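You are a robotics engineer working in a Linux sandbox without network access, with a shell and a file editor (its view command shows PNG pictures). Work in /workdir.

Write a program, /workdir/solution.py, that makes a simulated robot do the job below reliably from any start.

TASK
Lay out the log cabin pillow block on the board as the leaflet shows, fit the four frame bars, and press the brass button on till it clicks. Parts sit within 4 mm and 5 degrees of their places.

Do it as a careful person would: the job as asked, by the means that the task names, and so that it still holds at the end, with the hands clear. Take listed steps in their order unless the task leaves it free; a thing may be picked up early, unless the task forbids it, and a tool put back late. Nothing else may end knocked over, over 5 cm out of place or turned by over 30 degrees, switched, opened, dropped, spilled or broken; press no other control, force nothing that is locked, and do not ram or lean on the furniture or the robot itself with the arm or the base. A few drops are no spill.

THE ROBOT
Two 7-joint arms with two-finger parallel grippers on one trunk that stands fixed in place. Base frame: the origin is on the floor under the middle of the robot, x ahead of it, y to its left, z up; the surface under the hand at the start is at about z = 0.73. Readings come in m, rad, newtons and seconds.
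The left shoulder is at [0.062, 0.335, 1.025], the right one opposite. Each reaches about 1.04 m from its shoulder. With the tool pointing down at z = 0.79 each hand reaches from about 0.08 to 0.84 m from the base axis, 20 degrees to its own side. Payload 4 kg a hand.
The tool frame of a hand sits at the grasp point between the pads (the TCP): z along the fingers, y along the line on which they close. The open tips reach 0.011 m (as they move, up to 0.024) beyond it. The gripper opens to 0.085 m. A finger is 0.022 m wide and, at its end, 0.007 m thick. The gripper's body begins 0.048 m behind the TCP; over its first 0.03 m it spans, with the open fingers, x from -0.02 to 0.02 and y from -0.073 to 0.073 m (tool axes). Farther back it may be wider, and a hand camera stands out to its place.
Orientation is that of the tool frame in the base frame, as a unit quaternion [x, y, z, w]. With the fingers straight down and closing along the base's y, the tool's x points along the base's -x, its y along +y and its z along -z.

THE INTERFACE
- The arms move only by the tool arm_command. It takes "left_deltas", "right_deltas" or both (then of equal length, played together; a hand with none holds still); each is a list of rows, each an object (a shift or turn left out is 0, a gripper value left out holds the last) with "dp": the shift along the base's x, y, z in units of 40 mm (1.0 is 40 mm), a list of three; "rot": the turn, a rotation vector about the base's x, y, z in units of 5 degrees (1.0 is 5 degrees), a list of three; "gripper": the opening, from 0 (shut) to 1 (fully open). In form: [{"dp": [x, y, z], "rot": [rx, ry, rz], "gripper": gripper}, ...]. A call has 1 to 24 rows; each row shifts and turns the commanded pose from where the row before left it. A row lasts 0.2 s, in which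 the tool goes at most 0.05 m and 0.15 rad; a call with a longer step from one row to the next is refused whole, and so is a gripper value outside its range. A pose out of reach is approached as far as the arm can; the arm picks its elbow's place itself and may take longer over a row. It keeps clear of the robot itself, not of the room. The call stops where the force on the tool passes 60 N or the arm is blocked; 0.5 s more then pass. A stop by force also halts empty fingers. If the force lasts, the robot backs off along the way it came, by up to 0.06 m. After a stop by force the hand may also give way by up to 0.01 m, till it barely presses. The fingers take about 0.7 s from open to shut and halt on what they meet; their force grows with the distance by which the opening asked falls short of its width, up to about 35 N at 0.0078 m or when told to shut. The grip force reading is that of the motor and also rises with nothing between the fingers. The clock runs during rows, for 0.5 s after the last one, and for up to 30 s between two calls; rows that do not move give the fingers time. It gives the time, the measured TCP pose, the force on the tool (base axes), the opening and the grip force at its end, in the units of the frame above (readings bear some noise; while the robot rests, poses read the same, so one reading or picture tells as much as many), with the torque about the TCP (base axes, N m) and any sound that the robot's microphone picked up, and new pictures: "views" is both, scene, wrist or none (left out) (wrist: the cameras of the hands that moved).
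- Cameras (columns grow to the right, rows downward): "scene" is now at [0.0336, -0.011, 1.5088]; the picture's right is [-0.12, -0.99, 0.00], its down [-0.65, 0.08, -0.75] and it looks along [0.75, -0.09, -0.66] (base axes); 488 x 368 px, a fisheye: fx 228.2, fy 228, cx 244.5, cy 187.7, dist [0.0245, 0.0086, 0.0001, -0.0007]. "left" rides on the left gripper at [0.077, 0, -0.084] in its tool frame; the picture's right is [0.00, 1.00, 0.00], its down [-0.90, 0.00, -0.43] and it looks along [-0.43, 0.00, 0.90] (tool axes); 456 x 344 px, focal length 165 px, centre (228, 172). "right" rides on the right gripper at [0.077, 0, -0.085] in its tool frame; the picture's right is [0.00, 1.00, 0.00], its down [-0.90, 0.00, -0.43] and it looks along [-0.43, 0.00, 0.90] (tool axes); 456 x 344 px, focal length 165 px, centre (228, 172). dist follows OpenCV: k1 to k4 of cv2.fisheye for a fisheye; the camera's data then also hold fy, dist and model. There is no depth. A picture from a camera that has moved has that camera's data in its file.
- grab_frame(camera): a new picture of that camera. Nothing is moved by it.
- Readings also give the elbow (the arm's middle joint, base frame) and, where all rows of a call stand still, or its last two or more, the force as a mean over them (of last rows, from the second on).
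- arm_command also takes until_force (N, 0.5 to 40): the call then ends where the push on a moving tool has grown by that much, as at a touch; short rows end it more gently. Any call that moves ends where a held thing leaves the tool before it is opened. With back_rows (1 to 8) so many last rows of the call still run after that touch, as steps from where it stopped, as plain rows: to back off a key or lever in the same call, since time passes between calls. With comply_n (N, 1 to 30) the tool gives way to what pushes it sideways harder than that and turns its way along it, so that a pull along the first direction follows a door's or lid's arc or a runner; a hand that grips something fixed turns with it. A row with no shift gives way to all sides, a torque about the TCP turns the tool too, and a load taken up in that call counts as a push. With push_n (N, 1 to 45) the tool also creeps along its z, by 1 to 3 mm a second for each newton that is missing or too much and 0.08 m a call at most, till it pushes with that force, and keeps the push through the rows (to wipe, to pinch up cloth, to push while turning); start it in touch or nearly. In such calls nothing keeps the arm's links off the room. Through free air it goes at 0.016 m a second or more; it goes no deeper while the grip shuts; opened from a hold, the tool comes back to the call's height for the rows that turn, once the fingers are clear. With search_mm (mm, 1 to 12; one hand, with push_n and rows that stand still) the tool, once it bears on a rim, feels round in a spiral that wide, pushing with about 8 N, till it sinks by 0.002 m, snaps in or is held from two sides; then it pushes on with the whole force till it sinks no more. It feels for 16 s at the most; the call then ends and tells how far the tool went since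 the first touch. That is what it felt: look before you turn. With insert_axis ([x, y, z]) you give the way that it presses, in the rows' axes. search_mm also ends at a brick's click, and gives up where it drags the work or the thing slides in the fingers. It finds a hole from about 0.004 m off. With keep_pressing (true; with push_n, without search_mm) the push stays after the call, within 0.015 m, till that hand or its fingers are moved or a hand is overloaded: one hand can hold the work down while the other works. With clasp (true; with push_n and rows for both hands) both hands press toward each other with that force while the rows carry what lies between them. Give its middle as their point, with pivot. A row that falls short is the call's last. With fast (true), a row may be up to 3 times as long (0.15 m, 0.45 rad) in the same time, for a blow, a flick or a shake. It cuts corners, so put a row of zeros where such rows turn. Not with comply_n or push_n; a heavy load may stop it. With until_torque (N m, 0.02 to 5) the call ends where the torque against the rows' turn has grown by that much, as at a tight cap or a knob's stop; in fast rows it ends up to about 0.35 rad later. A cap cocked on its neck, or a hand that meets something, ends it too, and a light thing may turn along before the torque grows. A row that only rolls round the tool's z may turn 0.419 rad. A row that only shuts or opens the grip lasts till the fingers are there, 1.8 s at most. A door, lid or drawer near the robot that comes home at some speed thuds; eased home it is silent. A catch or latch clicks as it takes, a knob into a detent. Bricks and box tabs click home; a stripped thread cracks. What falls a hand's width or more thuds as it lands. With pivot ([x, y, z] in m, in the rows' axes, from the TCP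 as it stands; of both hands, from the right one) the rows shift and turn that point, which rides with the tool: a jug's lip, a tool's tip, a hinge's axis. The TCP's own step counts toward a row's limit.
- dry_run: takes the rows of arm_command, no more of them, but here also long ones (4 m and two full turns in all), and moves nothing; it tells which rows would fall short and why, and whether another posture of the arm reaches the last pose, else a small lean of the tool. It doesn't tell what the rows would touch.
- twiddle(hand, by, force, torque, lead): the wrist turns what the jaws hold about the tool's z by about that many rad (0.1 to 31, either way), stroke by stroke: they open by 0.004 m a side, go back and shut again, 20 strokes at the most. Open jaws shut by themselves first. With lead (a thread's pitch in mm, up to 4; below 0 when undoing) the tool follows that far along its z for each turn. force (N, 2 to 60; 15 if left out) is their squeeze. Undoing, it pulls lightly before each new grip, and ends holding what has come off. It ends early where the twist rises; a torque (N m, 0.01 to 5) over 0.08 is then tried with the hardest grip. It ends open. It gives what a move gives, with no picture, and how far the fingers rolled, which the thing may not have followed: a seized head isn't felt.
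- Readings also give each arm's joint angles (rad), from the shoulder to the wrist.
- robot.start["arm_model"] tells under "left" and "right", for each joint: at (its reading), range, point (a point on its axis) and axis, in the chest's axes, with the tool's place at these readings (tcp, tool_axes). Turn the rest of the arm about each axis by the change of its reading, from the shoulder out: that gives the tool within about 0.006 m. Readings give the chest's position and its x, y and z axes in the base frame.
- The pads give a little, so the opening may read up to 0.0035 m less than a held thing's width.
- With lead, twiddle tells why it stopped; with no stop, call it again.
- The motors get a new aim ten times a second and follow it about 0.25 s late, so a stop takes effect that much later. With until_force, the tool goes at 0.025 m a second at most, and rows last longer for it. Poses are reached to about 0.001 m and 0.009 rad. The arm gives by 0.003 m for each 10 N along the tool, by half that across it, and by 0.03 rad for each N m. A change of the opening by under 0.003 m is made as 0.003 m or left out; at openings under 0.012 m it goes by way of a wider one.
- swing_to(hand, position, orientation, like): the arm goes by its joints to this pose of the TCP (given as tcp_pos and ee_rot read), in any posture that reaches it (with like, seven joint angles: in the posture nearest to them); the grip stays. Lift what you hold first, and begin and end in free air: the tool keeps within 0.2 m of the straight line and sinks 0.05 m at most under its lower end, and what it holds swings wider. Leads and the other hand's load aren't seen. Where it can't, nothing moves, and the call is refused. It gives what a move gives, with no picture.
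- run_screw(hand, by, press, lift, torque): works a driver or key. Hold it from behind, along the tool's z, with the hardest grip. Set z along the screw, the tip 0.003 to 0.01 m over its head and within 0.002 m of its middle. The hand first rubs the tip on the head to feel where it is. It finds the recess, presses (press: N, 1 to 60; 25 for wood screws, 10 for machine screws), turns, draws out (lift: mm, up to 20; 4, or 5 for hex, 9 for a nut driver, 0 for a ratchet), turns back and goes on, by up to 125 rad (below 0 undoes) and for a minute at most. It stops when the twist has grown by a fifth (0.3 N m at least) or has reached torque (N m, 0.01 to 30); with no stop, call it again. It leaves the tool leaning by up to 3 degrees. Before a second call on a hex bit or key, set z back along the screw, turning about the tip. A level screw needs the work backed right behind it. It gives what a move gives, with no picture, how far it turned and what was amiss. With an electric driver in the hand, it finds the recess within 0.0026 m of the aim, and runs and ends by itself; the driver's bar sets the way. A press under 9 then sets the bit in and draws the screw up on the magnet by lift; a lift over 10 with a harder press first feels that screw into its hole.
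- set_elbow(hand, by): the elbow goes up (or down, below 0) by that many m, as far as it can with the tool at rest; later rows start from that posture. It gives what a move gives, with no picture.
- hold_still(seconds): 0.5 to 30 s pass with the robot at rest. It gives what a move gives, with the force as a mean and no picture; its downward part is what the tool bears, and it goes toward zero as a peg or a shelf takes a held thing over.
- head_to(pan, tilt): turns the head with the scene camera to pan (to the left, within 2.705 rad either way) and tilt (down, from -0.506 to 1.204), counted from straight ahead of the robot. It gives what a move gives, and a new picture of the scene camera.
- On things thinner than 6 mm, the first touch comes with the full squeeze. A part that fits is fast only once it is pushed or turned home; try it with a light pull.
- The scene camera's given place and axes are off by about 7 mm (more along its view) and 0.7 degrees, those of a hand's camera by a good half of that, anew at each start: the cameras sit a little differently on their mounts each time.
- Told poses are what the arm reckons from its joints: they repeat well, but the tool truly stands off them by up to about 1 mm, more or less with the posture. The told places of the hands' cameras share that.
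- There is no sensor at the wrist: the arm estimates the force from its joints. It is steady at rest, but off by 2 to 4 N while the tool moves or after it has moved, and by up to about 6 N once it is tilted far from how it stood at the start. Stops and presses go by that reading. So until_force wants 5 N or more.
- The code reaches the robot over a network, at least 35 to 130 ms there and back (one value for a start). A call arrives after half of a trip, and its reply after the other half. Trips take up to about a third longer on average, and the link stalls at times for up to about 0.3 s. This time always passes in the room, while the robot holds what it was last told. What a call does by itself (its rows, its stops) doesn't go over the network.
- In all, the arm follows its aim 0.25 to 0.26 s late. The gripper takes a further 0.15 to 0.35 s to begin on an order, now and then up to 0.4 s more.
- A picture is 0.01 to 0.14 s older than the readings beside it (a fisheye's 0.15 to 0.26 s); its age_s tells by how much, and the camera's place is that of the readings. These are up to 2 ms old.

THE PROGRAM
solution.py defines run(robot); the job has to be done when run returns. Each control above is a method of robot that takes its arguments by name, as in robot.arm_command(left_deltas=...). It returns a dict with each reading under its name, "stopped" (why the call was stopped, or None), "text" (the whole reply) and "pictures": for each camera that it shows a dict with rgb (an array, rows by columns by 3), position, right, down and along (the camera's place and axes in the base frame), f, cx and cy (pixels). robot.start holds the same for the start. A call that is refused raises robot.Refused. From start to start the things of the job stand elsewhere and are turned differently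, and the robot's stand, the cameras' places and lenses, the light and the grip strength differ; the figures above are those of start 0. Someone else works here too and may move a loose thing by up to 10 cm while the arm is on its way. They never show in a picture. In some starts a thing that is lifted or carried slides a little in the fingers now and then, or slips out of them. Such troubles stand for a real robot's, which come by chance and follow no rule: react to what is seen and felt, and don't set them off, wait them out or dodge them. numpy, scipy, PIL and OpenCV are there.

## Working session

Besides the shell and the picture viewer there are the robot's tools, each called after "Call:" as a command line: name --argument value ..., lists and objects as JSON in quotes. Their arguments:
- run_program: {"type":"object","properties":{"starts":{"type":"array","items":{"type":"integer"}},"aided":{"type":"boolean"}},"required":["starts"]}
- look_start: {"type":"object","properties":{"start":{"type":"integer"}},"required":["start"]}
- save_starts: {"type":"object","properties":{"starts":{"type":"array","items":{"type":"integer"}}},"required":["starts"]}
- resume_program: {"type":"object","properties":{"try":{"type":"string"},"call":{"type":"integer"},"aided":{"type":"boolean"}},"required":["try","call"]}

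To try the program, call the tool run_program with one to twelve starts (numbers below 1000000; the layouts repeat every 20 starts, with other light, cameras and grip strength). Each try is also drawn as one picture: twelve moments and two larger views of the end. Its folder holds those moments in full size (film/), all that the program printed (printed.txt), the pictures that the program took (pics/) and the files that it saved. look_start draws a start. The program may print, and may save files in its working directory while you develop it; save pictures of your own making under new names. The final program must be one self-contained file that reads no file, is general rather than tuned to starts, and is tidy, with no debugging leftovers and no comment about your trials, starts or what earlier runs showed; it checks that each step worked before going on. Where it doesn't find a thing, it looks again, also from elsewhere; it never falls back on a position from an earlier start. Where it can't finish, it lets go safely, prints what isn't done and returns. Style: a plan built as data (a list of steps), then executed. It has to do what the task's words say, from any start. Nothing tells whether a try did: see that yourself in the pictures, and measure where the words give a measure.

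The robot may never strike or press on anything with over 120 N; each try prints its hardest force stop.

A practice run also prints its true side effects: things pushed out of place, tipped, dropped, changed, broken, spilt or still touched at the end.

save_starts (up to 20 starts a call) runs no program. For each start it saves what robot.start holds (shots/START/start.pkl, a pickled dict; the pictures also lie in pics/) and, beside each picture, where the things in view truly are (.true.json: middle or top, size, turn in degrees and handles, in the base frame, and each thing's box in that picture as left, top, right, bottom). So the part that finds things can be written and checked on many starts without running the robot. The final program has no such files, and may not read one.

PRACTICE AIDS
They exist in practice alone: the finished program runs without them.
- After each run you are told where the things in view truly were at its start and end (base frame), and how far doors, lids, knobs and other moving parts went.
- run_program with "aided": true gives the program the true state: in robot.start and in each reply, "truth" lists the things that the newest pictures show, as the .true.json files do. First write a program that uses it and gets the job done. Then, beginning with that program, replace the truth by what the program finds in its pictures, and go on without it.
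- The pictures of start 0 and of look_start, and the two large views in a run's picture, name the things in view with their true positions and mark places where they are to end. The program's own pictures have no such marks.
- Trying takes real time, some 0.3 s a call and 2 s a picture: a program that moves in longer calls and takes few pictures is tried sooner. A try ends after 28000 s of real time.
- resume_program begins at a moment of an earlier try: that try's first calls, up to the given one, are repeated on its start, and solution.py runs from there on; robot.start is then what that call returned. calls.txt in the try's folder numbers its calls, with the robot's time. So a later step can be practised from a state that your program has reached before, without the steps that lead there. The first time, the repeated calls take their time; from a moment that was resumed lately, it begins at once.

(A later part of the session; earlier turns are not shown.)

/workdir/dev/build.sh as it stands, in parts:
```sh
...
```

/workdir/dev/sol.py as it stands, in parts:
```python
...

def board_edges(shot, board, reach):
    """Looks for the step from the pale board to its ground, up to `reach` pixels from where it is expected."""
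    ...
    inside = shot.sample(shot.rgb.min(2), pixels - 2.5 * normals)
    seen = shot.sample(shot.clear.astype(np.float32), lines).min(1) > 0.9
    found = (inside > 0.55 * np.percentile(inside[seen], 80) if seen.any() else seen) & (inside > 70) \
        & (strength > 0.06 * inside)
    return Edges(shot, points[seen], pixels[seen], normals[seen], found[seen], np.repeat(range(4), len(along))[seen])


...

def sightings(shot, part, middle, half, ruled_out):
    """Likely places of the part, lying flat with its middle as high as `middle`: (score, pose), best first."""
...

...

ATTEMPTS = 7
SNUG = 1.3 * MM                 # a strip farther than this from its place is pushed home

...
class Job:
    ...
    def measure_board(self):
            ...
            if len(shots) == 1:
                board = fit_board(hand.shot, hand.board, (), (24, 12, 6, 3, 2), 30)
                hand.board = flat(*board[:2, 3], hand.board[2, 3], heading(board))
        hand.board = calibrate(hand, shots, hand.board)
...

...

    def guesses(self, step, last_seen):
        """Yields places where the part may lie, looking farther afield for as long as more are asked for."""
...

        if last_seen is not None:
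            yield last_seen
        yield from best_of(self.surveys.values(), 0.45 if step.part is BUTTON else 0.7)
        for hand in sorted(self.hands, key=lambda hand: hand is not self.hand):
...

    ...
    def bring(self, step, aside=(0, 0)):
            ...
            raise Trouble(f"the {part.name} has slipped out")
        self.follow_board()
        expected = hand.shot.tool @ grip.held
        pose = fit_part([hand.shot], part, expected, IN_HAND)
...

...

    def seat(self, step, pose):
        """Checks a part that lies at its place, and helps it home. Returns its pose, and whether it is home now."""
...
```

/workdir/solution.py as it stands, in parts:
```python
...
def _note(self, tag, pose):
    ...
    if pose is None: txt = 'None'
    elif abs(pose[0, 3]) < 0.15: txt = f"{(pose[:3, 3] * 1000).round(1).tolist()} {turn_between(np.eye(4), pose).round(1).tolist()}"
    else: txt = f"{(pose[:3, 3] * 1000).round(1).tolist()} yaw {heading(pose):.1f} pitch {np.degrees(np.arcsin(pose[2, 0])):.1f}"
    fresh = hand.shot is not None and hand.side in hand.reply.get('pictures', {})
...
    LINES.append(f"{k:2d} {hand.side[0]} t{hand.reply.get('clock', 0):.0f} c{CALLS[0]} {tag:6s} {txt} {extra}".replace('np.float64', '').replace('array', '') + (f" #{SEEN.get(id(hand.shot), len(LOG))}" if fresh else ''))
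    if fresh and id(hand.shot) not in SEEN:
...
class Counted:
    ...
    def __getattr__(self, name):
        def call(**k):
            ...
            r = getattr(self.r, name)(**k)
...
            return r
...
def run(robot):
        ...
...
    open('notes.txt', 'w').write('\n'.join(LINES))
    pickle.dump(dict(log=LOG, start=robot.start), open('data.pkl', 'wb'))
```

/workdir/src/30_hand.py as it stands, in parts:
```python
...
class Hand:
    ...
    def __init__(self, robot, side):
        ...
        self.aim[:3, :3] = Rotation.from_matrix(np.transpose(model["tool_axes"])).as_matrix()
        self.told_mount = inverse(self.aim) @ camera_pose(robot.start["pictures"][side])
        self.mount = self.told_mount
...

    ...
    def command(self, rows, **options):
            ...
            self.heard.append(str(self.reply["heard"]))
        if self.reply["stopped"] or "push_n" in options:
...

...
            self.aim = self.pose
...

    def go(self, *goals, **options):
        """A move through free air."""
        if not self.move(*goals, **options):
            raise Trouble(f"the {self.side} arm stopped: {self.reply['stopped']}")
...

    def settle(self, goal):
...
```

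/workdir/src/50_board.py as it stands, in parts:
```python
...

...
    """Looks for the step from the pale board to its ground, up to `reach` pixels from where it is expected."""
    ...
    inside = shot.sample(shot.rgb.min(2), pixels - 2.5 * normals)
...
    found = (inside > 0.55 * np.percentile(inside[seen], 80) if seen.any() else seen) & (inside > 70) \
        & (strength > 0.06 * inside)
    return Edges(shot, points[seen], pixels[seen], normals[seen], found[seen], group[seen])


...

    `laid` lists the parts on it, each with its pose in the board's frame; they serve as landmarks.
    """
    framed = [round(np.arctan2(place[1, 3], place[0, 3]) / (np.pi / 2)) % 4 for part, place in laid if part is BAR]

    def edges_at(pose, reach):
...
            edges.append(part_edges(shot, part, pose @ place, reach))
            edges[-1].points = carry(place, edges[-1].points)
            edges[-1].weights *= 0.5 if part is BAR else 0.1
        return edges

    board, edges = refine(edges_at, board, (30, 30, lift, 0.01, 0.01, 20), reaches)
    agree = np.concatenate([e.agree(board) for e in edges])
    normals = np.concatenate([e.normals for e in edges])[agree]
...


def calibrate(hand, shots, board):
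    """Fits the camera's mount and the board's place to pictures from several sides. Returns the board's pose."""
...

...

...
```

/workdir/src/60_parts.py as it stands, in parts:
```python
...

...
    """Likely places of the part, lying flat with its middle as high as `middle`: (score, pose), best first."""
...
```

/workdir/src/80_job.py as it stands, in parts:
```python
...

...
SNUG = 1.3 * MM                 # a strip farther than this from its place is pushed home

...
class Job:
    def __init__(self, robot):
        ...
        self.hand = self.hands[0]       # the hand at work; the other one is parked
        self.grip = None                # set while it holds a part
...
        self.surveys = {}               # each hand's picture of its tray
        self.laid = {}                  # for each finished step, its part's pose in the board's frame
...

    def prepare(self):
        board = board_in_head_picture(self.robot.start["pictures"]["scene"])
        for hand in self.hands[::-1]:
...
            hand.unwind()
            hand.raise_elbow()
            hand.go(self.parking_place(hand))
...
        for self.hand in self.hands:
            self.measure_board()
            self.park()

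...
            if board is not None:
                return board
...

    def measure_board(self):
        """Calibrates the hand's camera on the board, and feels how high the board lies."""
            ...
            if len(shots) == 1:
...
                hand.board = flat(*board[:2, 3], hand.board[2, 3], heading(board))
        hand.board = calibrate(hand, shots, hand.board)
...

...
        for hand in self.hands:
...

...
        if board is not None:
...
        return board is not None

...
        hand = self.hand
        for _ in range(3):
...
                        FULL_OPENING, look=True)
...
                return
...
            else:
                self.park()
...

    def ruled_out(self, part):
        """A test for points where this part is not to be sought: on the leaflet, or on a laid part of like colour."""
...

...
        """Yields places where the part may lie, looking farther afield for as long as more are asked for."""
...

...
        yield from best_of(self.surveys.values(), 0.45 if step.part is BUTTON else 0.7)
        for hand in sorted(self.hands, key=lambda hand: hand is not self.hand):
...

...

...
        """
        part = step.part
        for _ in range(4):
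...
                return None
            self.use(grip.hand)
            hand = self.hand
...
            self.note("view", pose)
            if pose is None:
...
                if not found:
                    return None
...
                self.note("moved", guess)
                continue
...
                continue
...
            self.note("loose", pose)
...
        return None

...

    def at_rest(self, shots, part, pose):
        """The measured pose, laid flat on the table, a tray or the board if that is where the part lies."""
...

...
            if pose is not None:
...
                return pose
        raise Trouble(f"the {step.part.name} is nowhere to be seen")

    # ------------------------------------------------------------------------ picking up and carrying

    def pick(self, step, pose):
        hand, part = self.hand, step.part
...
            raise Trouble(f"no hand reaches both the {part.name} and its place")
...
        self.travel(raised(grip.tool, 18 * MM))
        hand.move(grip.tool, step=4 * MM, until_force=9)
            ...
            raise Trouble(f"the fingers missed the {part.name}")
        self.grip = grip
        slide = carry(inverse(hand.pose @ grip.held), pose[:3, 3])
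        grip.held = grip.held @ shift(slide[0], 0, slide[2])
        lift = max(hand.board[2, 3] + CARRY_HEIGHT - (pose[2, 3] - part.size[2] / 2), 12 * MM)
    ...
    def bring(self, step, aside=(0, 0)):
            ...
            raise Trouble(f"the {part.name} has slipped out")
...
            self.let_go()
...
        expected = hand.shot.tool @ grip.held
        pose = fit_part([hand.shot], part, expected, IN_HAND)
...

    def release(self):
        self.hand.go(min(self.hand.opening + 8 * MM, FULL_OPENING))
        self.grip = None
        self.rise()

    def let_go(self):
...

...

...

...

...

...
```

```bash
cd /workdir; grep -h "stopped in row" runs/012_start2/notes.txt | head -1 | cut -c1-600
python3 - <<'E'
import re
def sub(path, old, new):
    s=open(path).read(); assert s.count(old)==1,(path,old,s.count(old)); open(path,'w').write(s.replace(old,new))
# hand: aim tracking
sub('src/30_hand.py','''        if self.reply["stopped"] or "push_n" in options:
            self.aim = self.pose

    def go(self, *goals, **options):
        """A move through free air."""
        if not self.move(*goals, **options):
            raise Trouble(f"the {self.side} arm stopped: {self.reply['stopped']}")
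''','''        if self.reply["stopped"] or "push_n" in options:
            self.follow(0.0)

    def follow(self, slack):
        """Takes the measured pose for the commanded one where they differ, as they do after a touch."""
        if np.linalg.norm(turn_between(self.aim, self.pose)) > 1.5:
            self.aim = self.pose
        elif distance(self.aim, self.pose) > slack:
            self.aim = shift(*(self.pose - self.aim)[:3, 3]) @ self.aim

    def go(self, *goals, **options):
        """A move through free air."""
        if not self.move(*goals, **options):
            raise Trouble(f"the {self.side} arm stopped: {self.reply['stopped']}")
        self.follow(1.5 * MM)
''')
# board fit in several pictures
s=open('src/50_board.py').read()
a=s.index('def fit_board'); b=s.index('def calibrate')
s=s[:a]+'''def fit_board(shots, board, laid=(), reaches=(6, 3, 1.5), lift=0.01):
    """The board's pose refined in these pictures, or None where too little agrees.

    `laid` lists the parts on it, each with its pose in the board's frame; they serve as landmarks.
    """
    framed = [round(np.arctan2(place[1, 3], place[0, 3]) / (np.pi / 2)) % 4 for part, place in laid if part is BAR]

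    def edges_at(pose, reach):
        edges = [board_edges(shot, pose, reach, framed) for shot in shots]
        for shot, (part, place) in product(shots, laid):
            edges.append(part_edges(shot, part, pose @ place, reach))
            edges[-1].points = carry(place, edges[-1].points)
            edges[-1].weights *= 0.5 if part is BAR else 0.1
        return edges

    board, edges = refine(edges_at, board, (30, 30, lift, 0.01, 0.01, 20), reaches)
    agree = np.concatenate([e.agree(board) for e in edges])
    normals = np.concatenate([e.normals for e in edges])[agree]
    shots[-1].stats = (agree.mean().round(2), np.linalg.eigvalsh(normals.T @ normals)[0].round())
    return board if np.linalg.eigvalsh(normals.T @ normals)[0] > 12 and agree.mean() > 0.42 else None


'''+s[b:]
s=s.replace('def board_edges(shot, board, reach):','def board_edges(shot, board, reach, hidden=()):')
s=s.replace('''    seen = shot.sample(shot.clear.astype(np.float32), lines).min(1) > 0.9
    found =''','''    group = np.repeat(range(4), len(along))
    seen = (shot.sample(shot.clear.astype(np.float32), lines).min(1) > 0.9) & ~np.isin(group, hidden)
    found =''').replace('np.repeat(range(4), len(along))[seen])','group[seen])')
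open('src/50_board.py','w').write(s)
E
cat > src/70_grips.py <<'E'

# ---------------------------------------------------------------------------- choosing a grip

GRIP_DEPTH = {"strip": 8 * MM, "bar": 8 * MM, "patch": 10 * MM, "button": 8 * MM}
FINGER_ROOM = 5 * MM            # between each open finger and the part
WRIST_YAW = 140                 # either way from 0
CARRY_HEIGHT = 34 * MM          # of a part's underside over the board


@dataclass
class Grip:
    hand: Hand
    tool: np.ndarray            # the tool's pose when the fingers close
    held: np.ndarray            # the part's pose in the tool's frame
    spin: float                 # the turn that makes no difference to the part, added to its place's


def place_of(step, board, spin=0.0):
    return board @ flat(step.x, step.y, step.part.size[2] / 2, step.turn + spin)


def spins_of(part):
    return range(0, 360, {"patch": 90, "button": 30}.get(part.kind, 180))


def choose_grip(hands, step, pose, drawback=lambda hand, tool: 0.0):
    """The most upright and central grip across the part with which one hand reaches both it and its place, or None."""
    part = step.part
    length, width, height = part.size
    offsets = [0.0] if part.kind in ("patch", "button") else np.array([0, -0.1, 0.1, -0.2, 0.2, -0.3, 0.3]) * length
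    best = (np.inf, None)
    for lean, offset in product((0, -8, 8, -16, 16, -24, 24, -32, 32), offsets):
        in_part = tips_at(tool_at(offset, 0, 0, 0, lean), height / 2 - GRIP_DEPTH[part.kind], width)
        effort = abs(lean) + 40 * abs(offset) / length
        for hand, flip in product(hands, spins_of(part)):
            if effort >= best[0]:
                continue
            for roll in (0, -7, 7, -14, 14, -20, 20):
                tool = pose @ turn(z=flip) @ shift(z=height / 4) @ turn(x=roll) @ shift(z=-height / 4) @ in_part
                if abs(heading(tool)) < WRIST_YAW and hand.reaches(tool) and hand.reaches(raised(tool, 0.05)):
                    break
            else:
                continue
            cost = effort + 3 * abs(roll) + drawback(hand, tool) + abs(heading(tool) + 90 * hand.outward) / 60 \
                + 200 * max(0.0, hand.outward * (hand.board[1, 3] - pose[1, 3]) - BOARD_SIDE / 2)
            for spin in spins_of(part):
                goal = raised(place_of(step, hand.board, spin) @ in_part, 8 * MM)
                total = cost + abs(heading(goal) - heading(tool)) / 90
                if total < best[0] and abs(heading(goal)) < WRIST_YAW \
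                        and hand.reaches(goal) and hand.reaches(raised(goal, CARRY_HEIGHT)):
                    best = (total, Grip(hand, tool, inverse(in_part), spin))
    return best[1]


def crowding_in(shot, part, pose):
    """A rating of tool poses: the share of the room for the open fingers that other parts take up in this picture."""
    colours = [colour for colour in COLOURS if colour != "white" or not covers(BOARD, shot.hand.board, pose[:3, 3], 0.02)]
    taken = np.max([likeness(shot, colour) for colour in colours], axis=0)
    finger = plan_grid([0, part.size[1] / 2 + FINGER_ROOM + FINGER_THICK / 2, 0], 15 * MM, 4 * MM, 2 * MM).reshape(-1, 3)

    def crowding(tool):
        tips = carry(inverse(pose), carry(tool, [0, 0, tip_reach(part.size[1])]))
        room = np.vstack([finger, finger * [1, -1, 1]]) + [0, 0, part.size[2] / 2]
        return shot.sample(taken, shot.project(carry(pose @ flat(*tips[:2], 0, heading(inverse(pose) @ tool)), room))).mean()

    return crowding


def view_of(part, grip):
    """A pose from which the camera sees both ends of the part, a little from the side that faces the board's middle."""
    hand, pose = grip.hand, grip.tool @ grip.held
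    tool = tool_at(*pose[:3, 3], heading(grip.tool))
    ahead = 60 * MM if part is BUTTON else max(0.0, part.size[0] / 2 - 25 * MM)
    aside = np.copysign(40 * MM, carry(inverse(tool), hand.board[:3, 3])[1])
    return hand.within_reach(tips_at(tool @ shift(ahead - hand.mount[0, 3], aside), pose[2, 3] + 0.085, 0.0))
E
python3 - <<'E'
s=open('/workdir/src/80_job.py').read()
def cut(a,b,new):
    global s
    i=s.index(a); j=s.index(b,i) if b else len(s); s=s[:i]+new+s[j:]
s=s.replace('ATTEMPTS = 7\n','ROUNDS = 16                     # of looking and acting, for one step\n')
s=s.replace('''        self.grip = None                # set while it holds a part
''','''        self.grip = None                # set while it holds a part
        self.shots = []                 # the pictures in which the part was last measured
        self.last_seen = None           # where the part of the present step was last known to be
''')
cut('    def prepare(self):','    def measure_board','''    def prepare(self):
        board = board_in_head_picture(self.robot.start["pictures"]["scene"])
        for hand in self.hands[::-1]:
            hand.board = shift(0.5, 0.0, TABLE_Z + BOARD_THICK) if board is None else board
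            hand.unwind()
            hand.raise_elbow()
            hand.go(self.parking_place(hand))
        if board is None:
            self.move_board(self.look_round())
        for self.hand in self.hands:
            self.measure_board()
            self.park()

    def look_round(self):
        """Turns the head until it sees the bare board. Returns the board's rough pose."""
        for pan, tilt in ((0.0, 0.9), (0.4, 0.8), (-0.4, 0.8), (0.0, 0.6), (0.0, 1.15)):
            board = board_in_head_picture(self.robot.head_to(pan=pan, tilt=tilt)["pictures"]["scene"])
            if board is not None:
                return board
        raise Trouble("the board is nowhere to be seen")

''')
s=s.replace('''                board = fit_board(hand.shot, hand.board, (), (24, 12, 6, 3, 2), 30)
''','''                board = fit_board(shots, hand.board, (), (24, 12, 6, 3, 2), 30)
                if board is None:
                    raise Trouble("the board isn't where the head saw it")
''')
cut('    def follow_board','    def ruled_out','''    def move_board(self, board):
        """Notes for both hands that the board now lies there, as the hand at work reckons it."""
        old = self.hand.board
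        moved = flat(*board[:2, 3], old[2, 3], heading(old) + wrapped(heading(board) - heading(old), 90)) @ inverse(old)
        for hand in self.hands:
            hand.board = moved @ hand.board

    def follow_board(self, shots, reaches=(6, 3, 1.5)):
        """Takes the loose board's pose from these pictures. Returns whether they show it."""
        board = fit_board(shots, self.hand.board, [(step.part, place) for step, place in self.laid.items()], reaches)
        self.note("board", None if board is None else inverse(self.hand.board) @ board)
        if board is not None:
            self.move_board(board)
        return board is not None

    def find_board(self):
        """Finds the board after it has been moved: by the patch on it, or with the head while it is bare."""
        hand = self.hand
        for _ in range(3):
            self.travel(hand.within_reach(tool_at(*hand.board[:3, 3] + [0, hand.outward * 0.03, 0.2], -90 * hand.outward)),
                        FULL_OPENING, look=True)
            if self.follow_board([hand.shot], (12, 6, 3, 1.5)):
                return
            if self.laid:
                for _, patch in sightings(hand.shot, PATCH, raised(hand.board, BLOCK_HEIGHT)[:3, 3], 0.2)[:1]:
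                    self.move_board(patch)
            else:
                self.park()
                self.move_board(self.look_round())
        raise Trouble("the board is nowhere to be seen")

''')
s=s.replace('    def guesses(self, step, last_seen):','    def guesses(self, step):').replace('''        if last_seen is not None:
            yield last_seen
''','''        if self.last_seen is not None:
            yield self.last_seen
''')
cut('    def inspect(','    def at_rest','''    def inspect(self, step, guess):
        """Measures the step's part at this place or near it, from aside and from just over the grip.

        Returns its pose, or None.
        """
        part = step.part
        for _ in range(4):
            grip = choose_grip(self.hands, step, guess, lambda hand, tool: 6 * (hand is not self.hand) + self.detour(hand, tool))
            if grip is None:
                return None
            self.use(grip.hand)
            hand = self.hand
            self.travel(view_of(part, grip), FULL_OPENING, look=True)
            view = hand.shot
            pose = None if self.ruled_out(part)(guess[:3, 3]) else fit_part([view], part, guess, LOOSE)
            self.note("view", pose)
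            if pose is None:
                found = self.seek(view, step, guess[:3, 3], 0.2)
                if not found:
                    return None
                guess = max(found, key=lambda seen: seen[0] - distance(seen[1], guess))[1]
                self.note("moved", guess)
                continue
            guess = flat(*pose[:3, 3], heading(pose))
            grip = choose_grip([hand], step, guess, self.detour)
            if grip is None:
                continue
            self.travel(raised(grip.tool, 0.04), part.size[1] + 2 * FINGER_ROOM, look=True)
            self.shots = [view, hand.shot]
            pose = fit_part(self.shots, part, pose, LOOSE)
            self.note("loose", pose)
            if pose is not None and fit_part([hand.shot], part, pose, LYING, (2,)) is not None:
                return self.at_rest(self.shots, part, pose)
        return None

    @staticmethod
    def detour(hand, tool):
        return abs(heading(tool) - heading(hand.aim)) / 30

''')
cut('    def locate(','    # ------------------------------------------------------------------------ picking','''    def locate(self, step):
        """Finds the step's part and measures it. The hand that can take it is left hovering over it."""
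        for guess in self.guesses(step):
            pose = self.inspect(step, guess)
            self.note("found", pose)
            if pose is not None:
                self.last_seen = pose
                return pose
        raise Trouble(f"the {step.part.name} is nowhere to be seen")

''')
cut('    def pick(','        self.travel(raised(grip.tool, 18 * MM))','''    def pick(self, step, pose):
        hand, part = self.hand, step.part
        crowding = crowding_in(self.shots[0], part, pose)
        grip = choose_grip([hand], step, pose, lambda hand, tool: 300 * crowding(tool) + self.detour(hand, tool))
        if grip is None:
            raise Trouble(f"no hand reaches both the {part.name} and its place")
        self.note(f"crowd {crowding(grip.tool):.2f}", grip.held)
        if abs(heading(grip.tool) - heading(hand.aim)) > 10:
            self.travel(raised(grip.tool, 0.04))
''')
s=s.replace('''        slide = carry(inverse(hand.pose @ grip.held), pose[:3, 3])
''','''        self.grip = grip
        slide = carry(inverse(hand.pose @ grip.held), pose[:3, 3])
''')
s=s.replace('''        self.follow_board()
        expected =''','''        if not self.follow_board([hand.shot]):
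            self.let_go()
            self.find_board()
            raise Trouble("the board has been moved")
        expected =''')
cut('    def release(self):','    def let_go','''    def release(self):
        self.last_seen = self.hand.pose @ self.grip.held
        self.hand.go(min(self.hand.opening + 8 * MM, FULL_OPENING))
        self.grip = None
        self.rise()

''')
s=s.replace('''            self.release()
        self.grip = None
        self.rise()
''','''            self.release()
        elif self.grip is not None:
            fallen = hand.pose @ self.grip.held
            self.last_seen = flat(*fallen[:2, 3], hand.board[2, 3] + 6 * MM, heading(fallen))
        self.grip = None
        self.rise()
''')
s=s.replace('''down beside the block")
        self.release()
''','''down beside the block")
        self.release()
''')
cut('    def seat(','',  '''    def help_home(self, step, pose):
        """Checks the part, and does the next thing that it needs. Returns whether it needed nothing."""
        hand, part = self.hand, step.part
        if covers(BOARD, hand.board, pose[:3, 3]) and not self.follow_board(self.shots):
            self.find_board()
            return False
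        frame = outward_frame(step, hand.board) if part.kind == "strip" else place_of(step, hand.board)
        offset = offset_from(frame, part, pose)
        (along, out, up), skew = offset[:3, 3], abs(offset[1, 0]) * part.size[0] / 2
        up += abs(offset[2, 0]) * part.size[0] / 2
        if np.hypot(along, out) < 0.05:
            self.note("seat", offset)
        if part.kind == "strip" and up < 7 * MM and abs(along) < 20 * MM and abs(out) + skew < 14 * MM:
            if abs(along) < SNUG and out + skew < SNUG:
                return True
            self.push_home(step, offset)
        elif part is BUTTON and np.hypot(along, out) < 3 * MM:
            if self.clicked():
                return True
            self.press_down(carry(frame, [0, 0, BLOCK_HEIGHT + part.size[2] / 2]), heading(hand.aim), (12, 20, 28, 36, 45))
        elif part.holes and np.hypot(along, out) < 3 * MM and abs(heading(offset)) < 3:
            if up < 3 * MM:
                return True
            for x, _ in part.holes:
                self.press_down(carry(pose, [x or 16 * MM, 0, part.size[2] / 2]), heading(pose), (15,))
        else:
            self.pick(step, pose)
            getattr(self, step.action)(step)
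            self.last_seen = raised(place_of(step, hand.board), BLOCK_HEIGHT * (part is BUTTON))
        return False

    def note(self, *what):
        pass

    def do(self, step):
        """Carries out one step of the plan: looks and acts in turn until its part is seen to be home."""
        self.step = step
        self.last_seen = None
        for hand in self.hands:
            hand.heard.clear()
        for _ in range(ROUNDS):
            try:
                pose = self.locate(step)
                if self.help_home(step, pose):
                    self.laid[step] = inverse(self.hand.board) @ pose
                    self.park()
                    return
            except (Trouble, self.robot.Refused) as trouble:
                print(f"{step.part.name}: {trouble}")
                self.note("TROUBLE " + str(trouble), None)
                self.let_go()
        raise Trouble(f"the {step.part.name} won't go into its place")


def run(robot):
    job = Job(robot)
    job.prepare()
    for step in PLAN:
        job.do(step)


''')
s=s.replace('''        self.last_seen = self.hand.pose @ self.grip.held
        self.hand.go(min(''','''        self.hand.go(min(''')
open('/workdir/src/80_job.py','w').write(s)
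s=open('/workdir/src/60_parts.py').read()
s=s.replace('def sightings(shot, part, middle, half, ruled_out):','def sightings(shot, part, middle, half, ruled_out=lambda points: np.False_):')
open('/workdir/src/60_parts.py','w').write(s)
E
cat > dev/log.py <<'E'
import pickle, traceback, time
LOG, LINES, SEEN, KEEP, CALLS = [], [], {}, [], [0]
def _note(self, tag, pose):
    hand = self.hand
    k = PLAN.index(self.step) if hasattr(self, 'step') else -1
    if pose is None: txt = 'None'
    elif abs(pose[0, 3]) < 0.15: txt = f"{(pose[:3, 3] * 1000).round(1).tolist()} {turn_between(np.eye(4), pose).round(1).tolist()}"
    else: txt = f"{(pose[:3, 3] * 1000).round(1).tolist()} yaw {heading(pose):.1f} pitch {np.degrees(np.arcsin(pose[2, 0])):.1f}"
    fresh = hand.shot is not None and hand.side in hand.reply.get('pictures', {})
    extra = getattr(hand.shot, 'stats', '') if fresh else (str(hand.reply.get('stopped'))[:22], hand.read('ft_force'), hand.opening)
    LINES.append(f"{k:2d} {hand.side[0]} t{hand.reply.get('clock', 0):.0f} c{CALLS[0]} {tag:6s} {txt} {extra}".replace('np.float64', '').replace('array', '') + (f" #{SEEN.get(id(hand.shot), len(LOG))}" if fresh else ''))
    if fresh and id(hand.shot) not in SEEN:
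        SEEN[id(hand.shot)] = len(LOG); KEEP.append(hand.shot)
        LOG.append(dict(k=k, tag=tag, side=hand.side, pic=hand.reply['pictures'][hand.side], tcp=hand.read('tcp_pos'), opening=hand.opening, board=hand.board,
                        mount=hand.mount, white=hand.white, truth=hand.reply.get('truth'), laid={PLAN.index(s): p for s, p in self.laid.items()},
                        held=self.grip.held if self.grip else None, call=CALLS[0]))
    if fresh: LOG[SEEN[id(hand.shot)]]['pose'] = getattr(hand.shot, 'fitted', None)
Job.note = _note
_follow = Hand.follow
def follow(self, slack):
    if slack and (distance(self.aim, self.pose) > slack or np.linalg.norm(turn_between(self.aim, self.pose)) > 1.5):
        LINES.append(f"   c{CALLS[0]} DRIFT {self.side} {((self.pose - self.aim)[:3, 3] * 1000).round(1).tolist()} {turn_between(self.aim, self.pose).round(1).tolist()}")
    _follow(self, slack)
Hand.follow = follow
_run = run
class Counted:
    def __init__(self, robot): self.r = robot; self.start = robot.start; self.Refused = robot.Refused
    def __getattr__(self, name):
        def call(**k):
            CALLS[0] += 1
            r = getattr(self.r, name)(**k)
            if r.get('heard') or (r.get('stopped') and 'as much as was asked' not in r['stopped']): LINES.append(f"   c{CALLS[0]} HEARD {r.get('heard')} STOP {r.get('stopped')}")
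            return r
        return call
def print(*a): LINES.append('PRINT ' + ' '.join(map(str, a)))
def run(robot):
    import builtins
    try:
        _run(Counted(robot))
    except BaseException:
        builtins.print(traceback.format_exc()[-500:])
    builtins.print('troubles', sum('TROUBLE' in l for l in LINES), 'moved', sum(' moved ' in l for l in LINES))
    open('notes.txt', 'w').write('\n'.join(LINES))
    pickle.dump(dict(log=LOG, start=robot.start), open('data.pkl', 'wb'))
E
dev/build.sh src/[0-9]*.py dev/log.py; python3 -m pyflakes solution.py 2>/dev/null | head; grep -n "def pick" -A32 src/80_job.py
```

```text
 2 r t168 c70 blocked [4.0, -0.2, -5.9] [0.1, -0.2, 0.7] ("stopped in row 6 (right hand): the force on the tool changed by as much as was asked; the commanded pose now lies on the row's line, as far along as the tool got", [-0.1, 1.8, 1.3], 0.0356, [])
243:    def pick(self, step, pose):
244-        hand, part = self.hand, step.part
245-        crowding = crowding_in(self.shots[0], part, pose)
246-        grip = choose_grip([hand], step, pose, lambda hand, tool: 300 * crowding(tool) + self.detour(hand, tool))
247-        if grip is None:
248-            raise Trouble(f"no hand reaches both the {part.name} and its place")
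249-        self.note(f"crowd {crowding(grip.tool):.2f}", grip.held)
250-        if abs(heading(grip.tool) - heading(hand.aim)) > 10:
251-            self.travel(raised(grip.tool, 0.04))
252-        self.travel(raised(grip.tool, 18 * MM))
253-        hand.move(grip.tool, step=4 * MM, until_force=9)
254-        if hand.pose[2, 3] > grip.tool[2, 3] + 3.5 * MM:
255-            self.note("blocked", inverse(grip.tool) @ hand.pose)
256-            raise Trouble(f"the fingers met something beside the {part.name}")
257-        hand.go(0.0)
258-        self.note("shut", inverse(grip.tool) @ hand.pose)
259-        if not self.holds(part):
260-            raise Trouble(f"the fingers missed the {part.name}")
261-        self.grip = grip
262-        slide = carry(inverse(hand.pose @ grip.held), pose[:3, 3])
263-        grip.held = grip.held @ shift(slide[0], 0, slide[2])
264-        lift = max(hand.board[2, 3] + CARRY_HEIGHT - (pose[2, 3] - part.size[2] / 2), 12 * MM)
265-        upright = flat(*pose[:3, 3], heading(grip.tool @ grip.held)) @ inverse(grip.held)
266-        hand.go([raised(grip.tool, lift / 2), hand.within_reach(raised(upright, lift))], step=0.02)
267-
268-    def holds(self, part):
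269-        return abs(self.hand.opening - part.size[1]) < 3.5 * MM and self.hand.read("grip_force") > 10
270-
271-    def tool_for(self, step, height, aside=(0, 0)):
272-        """The tool's pose that has the held part this high over its place, and this far aside in the board's frame."""
273-        return place_of(step, self.hand.board @ shift(*aside, height), self.grip.spin) @ inverse(self.grip.held)
274-
275-    def bring(self, step, aside=(0, 0)):
```

```bash
cd /workdir; python3 - <<'E'
s=open('src/80_job.py').read()
old='''        elif self.grip is not None:
            fallen'''
new='''        elif hand.opening > 5 * MM and hand.read("grip_force") > 10:
            self.release()
        elif self.grip is not None:
            fallen'''
assert old in s
open('src/80_job.py','w').write(s.replace(old,new))
E
dev/build.sh src/[0-9]*.py dev/log.py
```

```text
(no output)
```

Call:
run_program --starts '[2,3,4,5]' --aided true

```text
start 2: the program ran to its end; ended at 762 s after 362 calls; force stops 0; side effects: none; picture: runs/014_start2/film.png
truly, at the start (base frame, m): patchwork board middle [0.546, 0.06, 0.748], turned -92.0 degrees; middle patch middle [0.419, -0.155, 0.745], turned -90.0 degrees; short calico strip middle [0.566, 0.247, 0.745], turned -90.0 degrees; long calico strip middle [0.41, 0.438, 0.745], turned -90.0 degrees; short calico strip middle [0.41, -0.27, 0.745], turned -90.0 degrees; long calico strip middle [0.566, -0.174, 0.745], turned -90.0 degrees; short calico strip middle [0.462, 0.274, 0.745], turned -90.0 degrees; long calico strip middle [0.462, 0.413, 0.745], turned -90.0 degrees; short calico strip middle [0.566, -0.313, 0.745], turned -90.0 degrees; long calico strip middle [0.462, -0.3, 0.745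], turned -90.0 degrees; short calico strip middle [0.41, 0.3, 0.745], turned -90.0 degrees; long calico strip middle [0.566, 0.387, 0.745], turned -90.0 degrees; short calico strip middle [0.514, -0.28, 0.745], turned -90.0 degrees; long calico strip middle [0.514, 0.35, 0.745], turned -90.0 degrees; frame bar middle [0.618, 0.35, 0.746], turned -90.0 degrees; frame bar middle [0.739, -0.28, 0.739], turned -90.0 degrees
truly, at the end (base frame, m): patchwork board middle [0.547, 0.059, 0.748], turned -92.0 degrees; middle patch middle [0.547, 0.059, 0.75], turned -92.0 degrees; short calico strip middle [0.546, 0.022, 0.75], turned -2.0 degrees; long calico strip middle [0.51, 0.048, 0.75], turned -92.0 degrees; short calico strip middle [0.536, 0.096, 0.75], turned 178.0 degrees; long calico strip middle [0.584, 0.058, 0.75], turned -92.0 degrees; short calico strip middle [0.545, -0.004, 0.75], turned -2.0 degrees; long calico strip middle [0.484, 0.049, 0.75], turned -92.0 degrees; short calico strip middle [0.536, 0.122, 0.75], turned 178.0 degrees; long calico strip middle [0.61, 0.057, 0.75], turned -92.0 degrees; short calico strip middle [0.543, -0.03, 0.75], turned -2.0 degrees; long calico strip middle [0.457, 0.05, 0.75], turned -92.0 degrees; short calico strip middle [0.537, 0.149, 0.75], turned 178.0 degrees; long calico strip middle [0.636, 0.056, 0.75], turned -92.0 degrees; frame bar middle [0.434, 0.053, 0.751], turned -92.0 degrees; frame bar middle [0.541, 0.173, 0.751], turned 178.0 degrees
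troubles 3 moved 1

start 3: the program ran to its end; ended at 1024 s after 523 calls; force stops 0; side effects: none; picture: runs/014_start3/film.png
truly, at the start (base frame, m): patchwork board middle [0.424, 0.057, 0.748], turned -89.0 degrees; middle patch middle [0.352, -0.164, 0.745], turned -54.0 degrees; short calico strip middle [0.466, 0.247, 0.745], turned -90.0 degrees; long calico strip middle [0.31, 0.438, 0.745], turned -90.0 degrees; short calico strip middle [0.31, -0.27, 0.745], turned -90.0 degrees; long calico strip middle [0.466, -0.174, 0.745], turned -90.0 degrees; short calico strip middle [0.362, 0.274, 0.745], turned -90.0 degrees; long calico strip middle [0.362, 0.413, 0.745], turned -90.0 degrees; short calico strip middle [0.466, -0.313, 0.745], turned -90.0 degrees; long calico strip middle [0.362, -0.3, 0.745], turned -90.0 degrees; short calico strip middle [0.31, 0.3, 0.745], turned -90.0 degrees; long calico strip middle [0.466, 0.387, 0.745], turned -90.0 degrees; short calico strip middle [0.414, -0.28, 0.745], turned -90.0 degrees; long calico strip middle [0.414, 0.35, 0.745], turned -90.0 degrees; frame bar middle [0.518, 0.35, 0.746], turned -90.0 degrees; frame bar middle [0.518, -0.25, 0.746], turned -90.0 degrees
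truly, at the end (base frame, m): patchwork board middle [0.424, 0.062, 0.748], turned -89.0 degrees; middle patch middle [0.425, 0.062, 0.75], turned -89.0 degrees; short calico strip middle [0.425, 0.025, 0.75], turned 1.0 degrees; long calico strip middle [0.388, 0.048, 0.75], turned -89.0 degrees; short calico strip middle [0.411, 0.098, 0.75], turned -179.0 degrees; long calico strip middle [0.461, 0.062, 0.75], turned -89.0 degrees; short calico strip middle [0.426, -0.001, 0.75], turned 1.0 degrees; long calico strip middle [0.362, 0.048, 0.75], turned -89.0 degrees; short calico strip middle [0.411, 0.124, 0.75], turned -179.0 degrees; long calico strip middle [0.488, 0.062, 0.75], turned -89.0 degrees; short calico strip middle [0.426, -0.027, 0.75], turned 1.0 degrees; long calico strip middle [0.336, 0.047, 0.75], turned -89.0 degrees; short calico strip middle [0.412, 0.15, 0.75], turned -179.0 degrees; long calico strip middle [0.514, 0.063, 0.75], turned -89.0 degrees; frame bar middle [0.537, 0.074, 0.751], turned -89.0 degrees; frame bar middle [0.436, -0.051, 0.751], turned -179.0 degrees
Traceback (most recent call last):
  File "solution.py", line 1296, in run
    _run(Counted(robot))
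    ~~~~^^^^^^^^^^^^^^^^
  File "solution.py", line 1255, in run
    job.do(step)
    ~~~~~~^^^^^^
  File "solution.py", line 1248, in do
    raise Trouble(f"the {step.part.name} won't go into its place")
<run_path>.Trouble: the frame bar won't go into its place

troubles 16 moved 5

start 4: the program ran to its end; ended at 1058 s after 515 calls; force stops 0; side effects: none; picture: runs/014_start4/film.png
truly, at the start (base frame, m): patchwork board middle [0.46, 0.05, 0.748], turned -90.0 degrees; middle patch middle [0.322, -0.153, 0.745], turned -87.0 degrees; short calico strip middle [0.472, 0.243, 0.745], turned -87.0 degrees; long calico strip middle [0.307, 0.426, 0.745], turned -87.0 degrees; short calico strip middle [0.318, -0.268, 0.745], turned -87.0 degrees; long calico strip middle [0.47, -0.165, 0.745], turned -87.0 degrees; short calico strip middle [0.367, 0.265, 0.745], turned -87.0 degrees; long calico strip middle [0.36, 0.403, 0.745], turned -87.0 degrees; short calico strip middle [0.476, -0.304, 0.745], turned -87.0 degrees; long calico strip middle [0.371, -0.295, 0.745], turned -87.0 degrees; short calico strip middle [0.314, 0.288, 0.745], turned -87.0 degrees; long calico strip middle [0.466, 0.382, 0.745], turned -87.0 degrees; short calico strip middle [0.422, -0.273, 0.745], turned -87.0 degrees; long calico strip middle [0.415, 0.343, 0.745], turned -87.0 degrees; frame bar middle [0.519, 0.348, 0.746], turned -87.0 degrees; frame bar middle [0.525, -0.238, 0.746], turned -87.0 degrees
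truly, at the end (base frame, m): patchwork board middle [0.461, 0.05, 0.748], turned -90.0 degrees; middle patch middle [0.461, 0.05, 0.75], turned -90.0 degrees; short calico strip middle [0.462, 0.013, 0.75], turned 0.0 degrees; long calico strip middle [0.425, 0.037, 0.75], turned -90.0 degrees; short calico strip middle [0.448, 0.087, 0.75], turned -180.0 degrees; long calico strip middle [0.498, 0.05, 0.75], turned -90.0 degrees; short calico strip middle [0.462, -0.013, 0.75], turned 0.0 degrees; long calico strip middle [0.399, 0.037, 0.75], turned -90.0 degrees; short calico strip middle [0.449, 0.113, 0.75], turned -180.0 degrees; long calico strip middle [0.524, 0.051, 0.75], turned -90.0 degrees; short calico strip middle [0.462, -0.039, 0.75], turned 0.0 degrees; long calico strip middle [0.373, 0.037, 0.75], turned -90.0 degrees; short calico strip middle [0.447, 0.139, 0.75], turned -180.0 degrees; long calico strip middle [0.551, 0.05, 0.75], turned -90.0 degrees; frame bar middle [0.574, 0.061, 0.751], turned -90.0 degrees; frame bar middle [0.472, -0.063, 0.751], turned 180.0 degrees
troubles 11 moved 3

start 5: the program ran to its end; ended at 765 s after 354 calls; force stops 0; side effects: none; picture: runs/014_start5/film.png
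truly, at the start (base frame, m): patchwork board middle [0.52, 0.045, 0.748], turned -93.0 degrees; middle patch middle [0.455, -0.145, 0.745], turned -168.0 degrees; short calico strip middle [0.57, 0.245, 0.745], turned -90.0 degrees; long calico strip middle [0.413, 0.435, 0.745], turned -90.0 degrees; short calico strip middle [0.41, -0.27, 0.745], turned -90.0 degrees; long calico strip middle [0.566, -0.174, 0.745], turned -90.0 degrees; short calico strip middle [0.466, 0.272, 0.745], turned -90.0 degrees; long calico strip middle [0.465, 0.411, 0.745], turned -90.0 degrees; short calico strip middle [0.566, -0.313, 0.745], turned -90.0 degrees; long calico strip middle [0.462, -0.3, 0.745], turned -90.0 degrees; short calico strip middle [0.414, 0.297, 0.745], turned -90.0 degrees; long calico strip middle [0.569, 0.385, 0.745], turned -90.0 degrees; short calico strip middle [0.514, -0.28, 0.745], turned -90.0 degrees; long calico strip middle [0.518, 0.348, 0.745], turned -90.0 degrees; frame bar middle [0.622, 0.348, 0.746], turned -90.0 degrees; frame bar middle [0.618, -0.236, 0.746], turned -95.0 degrees
truly, at the end (base frame, m): patchwork board middle [0.521, 0.046, 0.748], turned -93.0 degrees; middle patch middle [0.521, 0.047, 0.75], turned 177.0 degrees; short calico strip middle [0.52, 0.01, 0.75], turned -3.0 degrees; long calico strip middle [0.484, 0.035, 0.75], turned -93.0 degrees; short calico strip middle [0.511, 0.084, 0.75], turned 177.0 degrees; long calico strip middle [0.558, 0.044, 0.75], turned -93.0 degrees; short calico strip middle [0.518, -0.016, 0.75], turned -3.0 degrees; long calico strip middle [0.458, 0.036, 0.75], turned -93.0 degrees; short calico strip middle [0.511, 0.109, 0.75], turned 177.0 degrees; long calico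 strip middle [0.584, 0.043, 0.75], turned -93.0 degrees; short calico strip middle [0.517, -0.043, 0.75], turned -3.0 degrees; long calico strip middle [0.432, 0.037, 0.75], turned -93.0 degrees; short calico strip middle [0.512, 0.136, 0.75], turned 177.0 degrees; long calico strip middle [0.611, 0.042, 0.75], turned -93.0 degrees; frame bar middle [0.634, 0.051, 0.751], turned -93.0 degrees; frame bar middle [0.516, 0.16, 0.751], turned 177.0 degrees
troubles 1 moved 0
```

```bash
cd /workdir/runs; grep -E "TROUBLE|moved|HEARD|DRIFT|None \(\(" 014*/notes.txt | cut -c1-170 | head -70
```

```text
014_start2/notes.txt:   c12 DRIFT left [-0.7, 0.3, -2.1] [0.2, 0.2, -0.3]
014_start2/notes.txt:   c20 DRIFT right [-0.7, 1.0, -1.1] [0.2, -0.2, 0.4]
014_start2/notes.txt:   c28 DRIFT right [-1.1, -0.2, -1.0] [0.0, 0.1, 0.5]
014_start2/notes.txt: 0 r t92 c37 TROUBLE the patch doesn't go onto the post None ('stopped in row 8 (righ', [0.5, 1.1, 0.7], 0.0476)
014_start2/notes.txt: 0 r t120 c55 TROUBLE the patch doesn't go onto the post None ('stopped in row 7 (righ', [0.3, 2.1, 0.8], 0.0476)
014_start2/notes.txt: 0 r t148 c73 TROUBLE the patch doesn't go onto the post None ('stopped in row 7 (righ', [0.3, 1.4, 1.8], 0.0476)
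014_start2/notes.txt: 1 l t204 c103 held   None (([0., 1.]), 0.4) #16
014_start2/notes.txt:   c138 DRIFT right [-0.0, -1.6, -0.9] [0.3, -0.2, 0.2]
014_start2/notes.txt:   c153 DRIFT left [0.3, -0.8, -1.3] [0.1, -0.2, -0.3]
014_start2/notes.txt:   c187 DRIFT right [0.3, 1.8, -0.4] [0.1, -0.2, 0.2]
014_start2/notes.txt:   c201 DRIFT right [-1.9, -0.0, 1.1] [0.3, -0.2, 0.2]
014_start2/notes.txt: 9 l t451 c215 held   None (([1. , 1. , 0. , 0.3]), 0.53) #56
014_start2/notes.txt:   c216 DRIFT left [0.9, 1.3, 0.1] [0.1, -0.3, -0.3]
014_start2/notes.txt:11 r t504 c238 loose  None (([0.5, 0.4, 1. , 0.2]), 0.92) #65
014_start2/notes.txt:11 r t507 c239 view   None (([0. , 0.3, 1. , 0. ]), 0.0) #66
014_start2/notes.txt:11 r t507 c239 moved  [457.8, -216.9, 745.1] yaw 90.0 pitch 0.0 (([0. , 0.3, 1. , 0. ]), 0.0) #66
014_start2/notes.txt:11 r t512 c241 loose  None (([0.2, 0.8, 0.5, 0.9]), 0.94) #68
014_start2/notes.txt:   c248 DRIFT right [1.5, 0.5, -0.5] [0.3, -0.1, -0.1]
014_start2/notes.txt:   c255 DRIFT right [-1.1, -0.9, 0.7] [0.1, -0.2, -0.2]
014_start2/notes.txt:   c272 DRIFT left [1.5, -0.7, 0.6] [-0.2, -0.2, -0.4]
014_start2/notes.txt:   c275 DRIFT left [-1.3, 0.4, -0.7] [-0.2, -0.2, -0.2]
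014_start2/notes.txt:   c279 DRIFT left [0.7, -0.9, 1.1] [-0.2, -0.3, -0.2]
014_start2/notes.txt:   c321 DRIFT right [-1.1, 0.6, -0.9] [0.3, 0.2, -0.0]
014_start2/notes.txt:   c339 DRIFT right [0.4, -1.5, -0.7] [0.2, -0.2, 0.4]
014_start2/notes.txt:   c358 HEARD snap STOP None
014_start2/notes.txt:   c359 DRIFT right [-0.5, -0.4, -12.2] [0.1, 0.1, 0.2]
014_start3/notes.txt:   c19 DRIFT right [-0.4, 0.1, -2.1] [-0.1, 0.3, -0.1]
014_start3/notes.txt:   c21 DRIFT right [-0.7, -1.8, -0.4] [-0.3, 0.0, 0.1]
014_start3/notes.txt:   c26 DRIFT right [-1.3, 0.9, -0.4] [-0.1, -0.1, 0.1]
014_start3/notes.txt: 0 r t83 c31 held   None (([0.2, 1. ]), 0.9) #2
014_start3/notes.txt:   c46 DRIFT left [-1.6, -0.1, -0.1] [-0.3, 0.2, 0.0]
014_start3/notes.txt: 1 l t115 c46 held   None (([0., 1.]), 0.64) #7
014_start3/notes.txt:   c105 DRIFT left [0.1, -1.6, 0.1] [-0.1, 0.3, -0.2]
014_start3/notes.txt: 9 l t374 c166 held   None (([1. , 0.9, 0.6]), 0.52) #49
014_start3/notes.txt:   c173 DRIFT left [1.8, -0.7, -0.1] [0.2, 0.2, -0.2]
014_start3/notes.txt:10 l t404 c180 held   None (([1. , 0.8, 0.2]), 0.49) #54
014_start3/notes.txt:13 l t490 c218 view   None (([1., 0., 0., 0.]), 0.0) #69
014_start3/notes.txt:13 l t490 c218 moved  [422.0, 332.1, 746.0] yaw 87.0 pitch 0.0 (([1., 0., 0., 0.]), 0.0) #69
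014_start3/notes.txt:   c238 DRIFT right [1.8, -1.0, -1.0] [-0.2, 0.2, 0.2]
014_start3/notes.txt:15 l t573 c263 TROUBLE the bar doesn't go onto its dowels None ('stopped in row 5 (left', [1.5, 1.5, 0.5], 0.02)
014_start3/notes.txt:15 l t602 c279 TROUBLE the bar doesn't go onto its dowels None ('stopped in row 6 (left', [1.3, 1.7, 2.4], 0.02)
014_start3/notes.txt:15 l t632 c298 TROUBLE the bar doesn't go onto its dowels None ('stopped in row 5 (left', [0.3, 1.4, -0.3], 0.02)
014_start3/notes.txt:15 l t656 c311 board  None ((0.42), (133.0)) #91
014_start3/notes.txt:PRINT frame bar: the board has been moved
014_start3/notes.txt:15 l t671 c318 TROUBLE the board has been moved None ((0.93), (880.0)) #92
014_start3/notes.txt:15 l t690 c329 TROUBLE the bar doesn't go onto its dowels None ('stopped in row 6 (left', [2.5, 1.8, 2.7], 0.02)
014_start3/notes.txt:15 l t718 c346 TROUBLE the bar doesn't go onto its dowels None ('stopped in row 6 (left', [0.0, -0.3, -0.3], 0.02)
014_start3/notes.txt:   c348 DRIFT left [-0.7, 0.8, -1.2] [-0.0, 0.2, -0.0]
014_start3/notes.txt:   c351 DRIFT left [0.4, -0.8, 1.3] [-0.0, -0.0, -0.0]
014_start3/notes.txt:15 l t741 c359 board  None ((0.41), (141.0)) #101
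014_start3/notes.txt:PRINT frame bar: the board has been moved
014_start3/notes.txt:15 l t756 c366 TROUBLE the board has been moved None ((0.93), (886.0)) #102
014_start3/notes.txt:15 l t777 c379 TROUBLE the bar doesn't go onto its dowels None ('stopped in row 6 (left', [2.0, 1.4, 2.2], 0.02)
014_start3/notes.txt:15 l t806 c395 TROUBLE the bar doesn't go onto its dowels None ('stopped in row 5 (left', [1.8, 0.2, 0.4], 0.02)
014_start3/notes.txt:15 l t830 c408 board  None ((0.41), (129.0)) #111
014_start3/notes.txt:   c410 DRIFT left [0.2, 1.6, 0.5] [0.2, -0.1, -0.3]
014_start3/notes.txt:PRINT frame bar: the board has been moved
014_start3/notes.txt:15 l t844 c415 TROUBLE the board has been moved None ((0.9), (842.0)) #112
014_start3/notes.txt:15 l t865 c428 TROUBLE the bar doesn't go onto its dowels None ('stopped in row 5 (left', [0.8, 1.1, 1.2], 0.02)
014_start3/notes.txt:15 l t895 c447 TROUBLE the bar doesn't go onto its dowels None ('stopped in row 6 (left', [1.3, 1.4, 1.7], 0.02)
014_start3/notes.txt:15 l t924 c466 TROUBLE the bar doesn't go onto its dowels None ('stopped in row 5 (left', [0.4, 1.0, 1.2], 0.02)
014_start3/notes.txt:15 l t954 c484 TROUBLE the bar doesn't go onto its dowels None ('stopped in row 5 (left', [1.2, 3.1, 1.2], 0.02)
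014_start3/notes.txt:   c496 DRIFT left [0.8, 1.1, 0.7] [-0.1, 0.1, -0.1]
014_start3/notes.txt:15 l t978 c497 board  None ((0.31), (98.0)) #127
014_start3/notes.txt:PRINT frame bar: the board has been moved
014_start3/notes.txt:15 l t993 c504 TROUBLE the board has been moved None ((0.91), (854.0)) #128
014_start3/notes.txt:15 l t1014 c517 TROUBLE the bar doesn't go onto its dowels None ('stopped in row 6 (left', [0.5, 2.4, 1.2], 0.02)
014_start4/notes.txt:   c11 DRIFT left [-0.3, 1.0, -1.1] [-0.3, 0.3, 0.4]
014_start4/notes.txt:   c18 DRIFT right [-1.6, -0.7, -0.6] [-0.1, -0.3, -0.1]
014_start4/notes.txt:   c21 DRIFT right [1.4, 0.4, -1.7] [-0.3, -0.1, -0.0]
```

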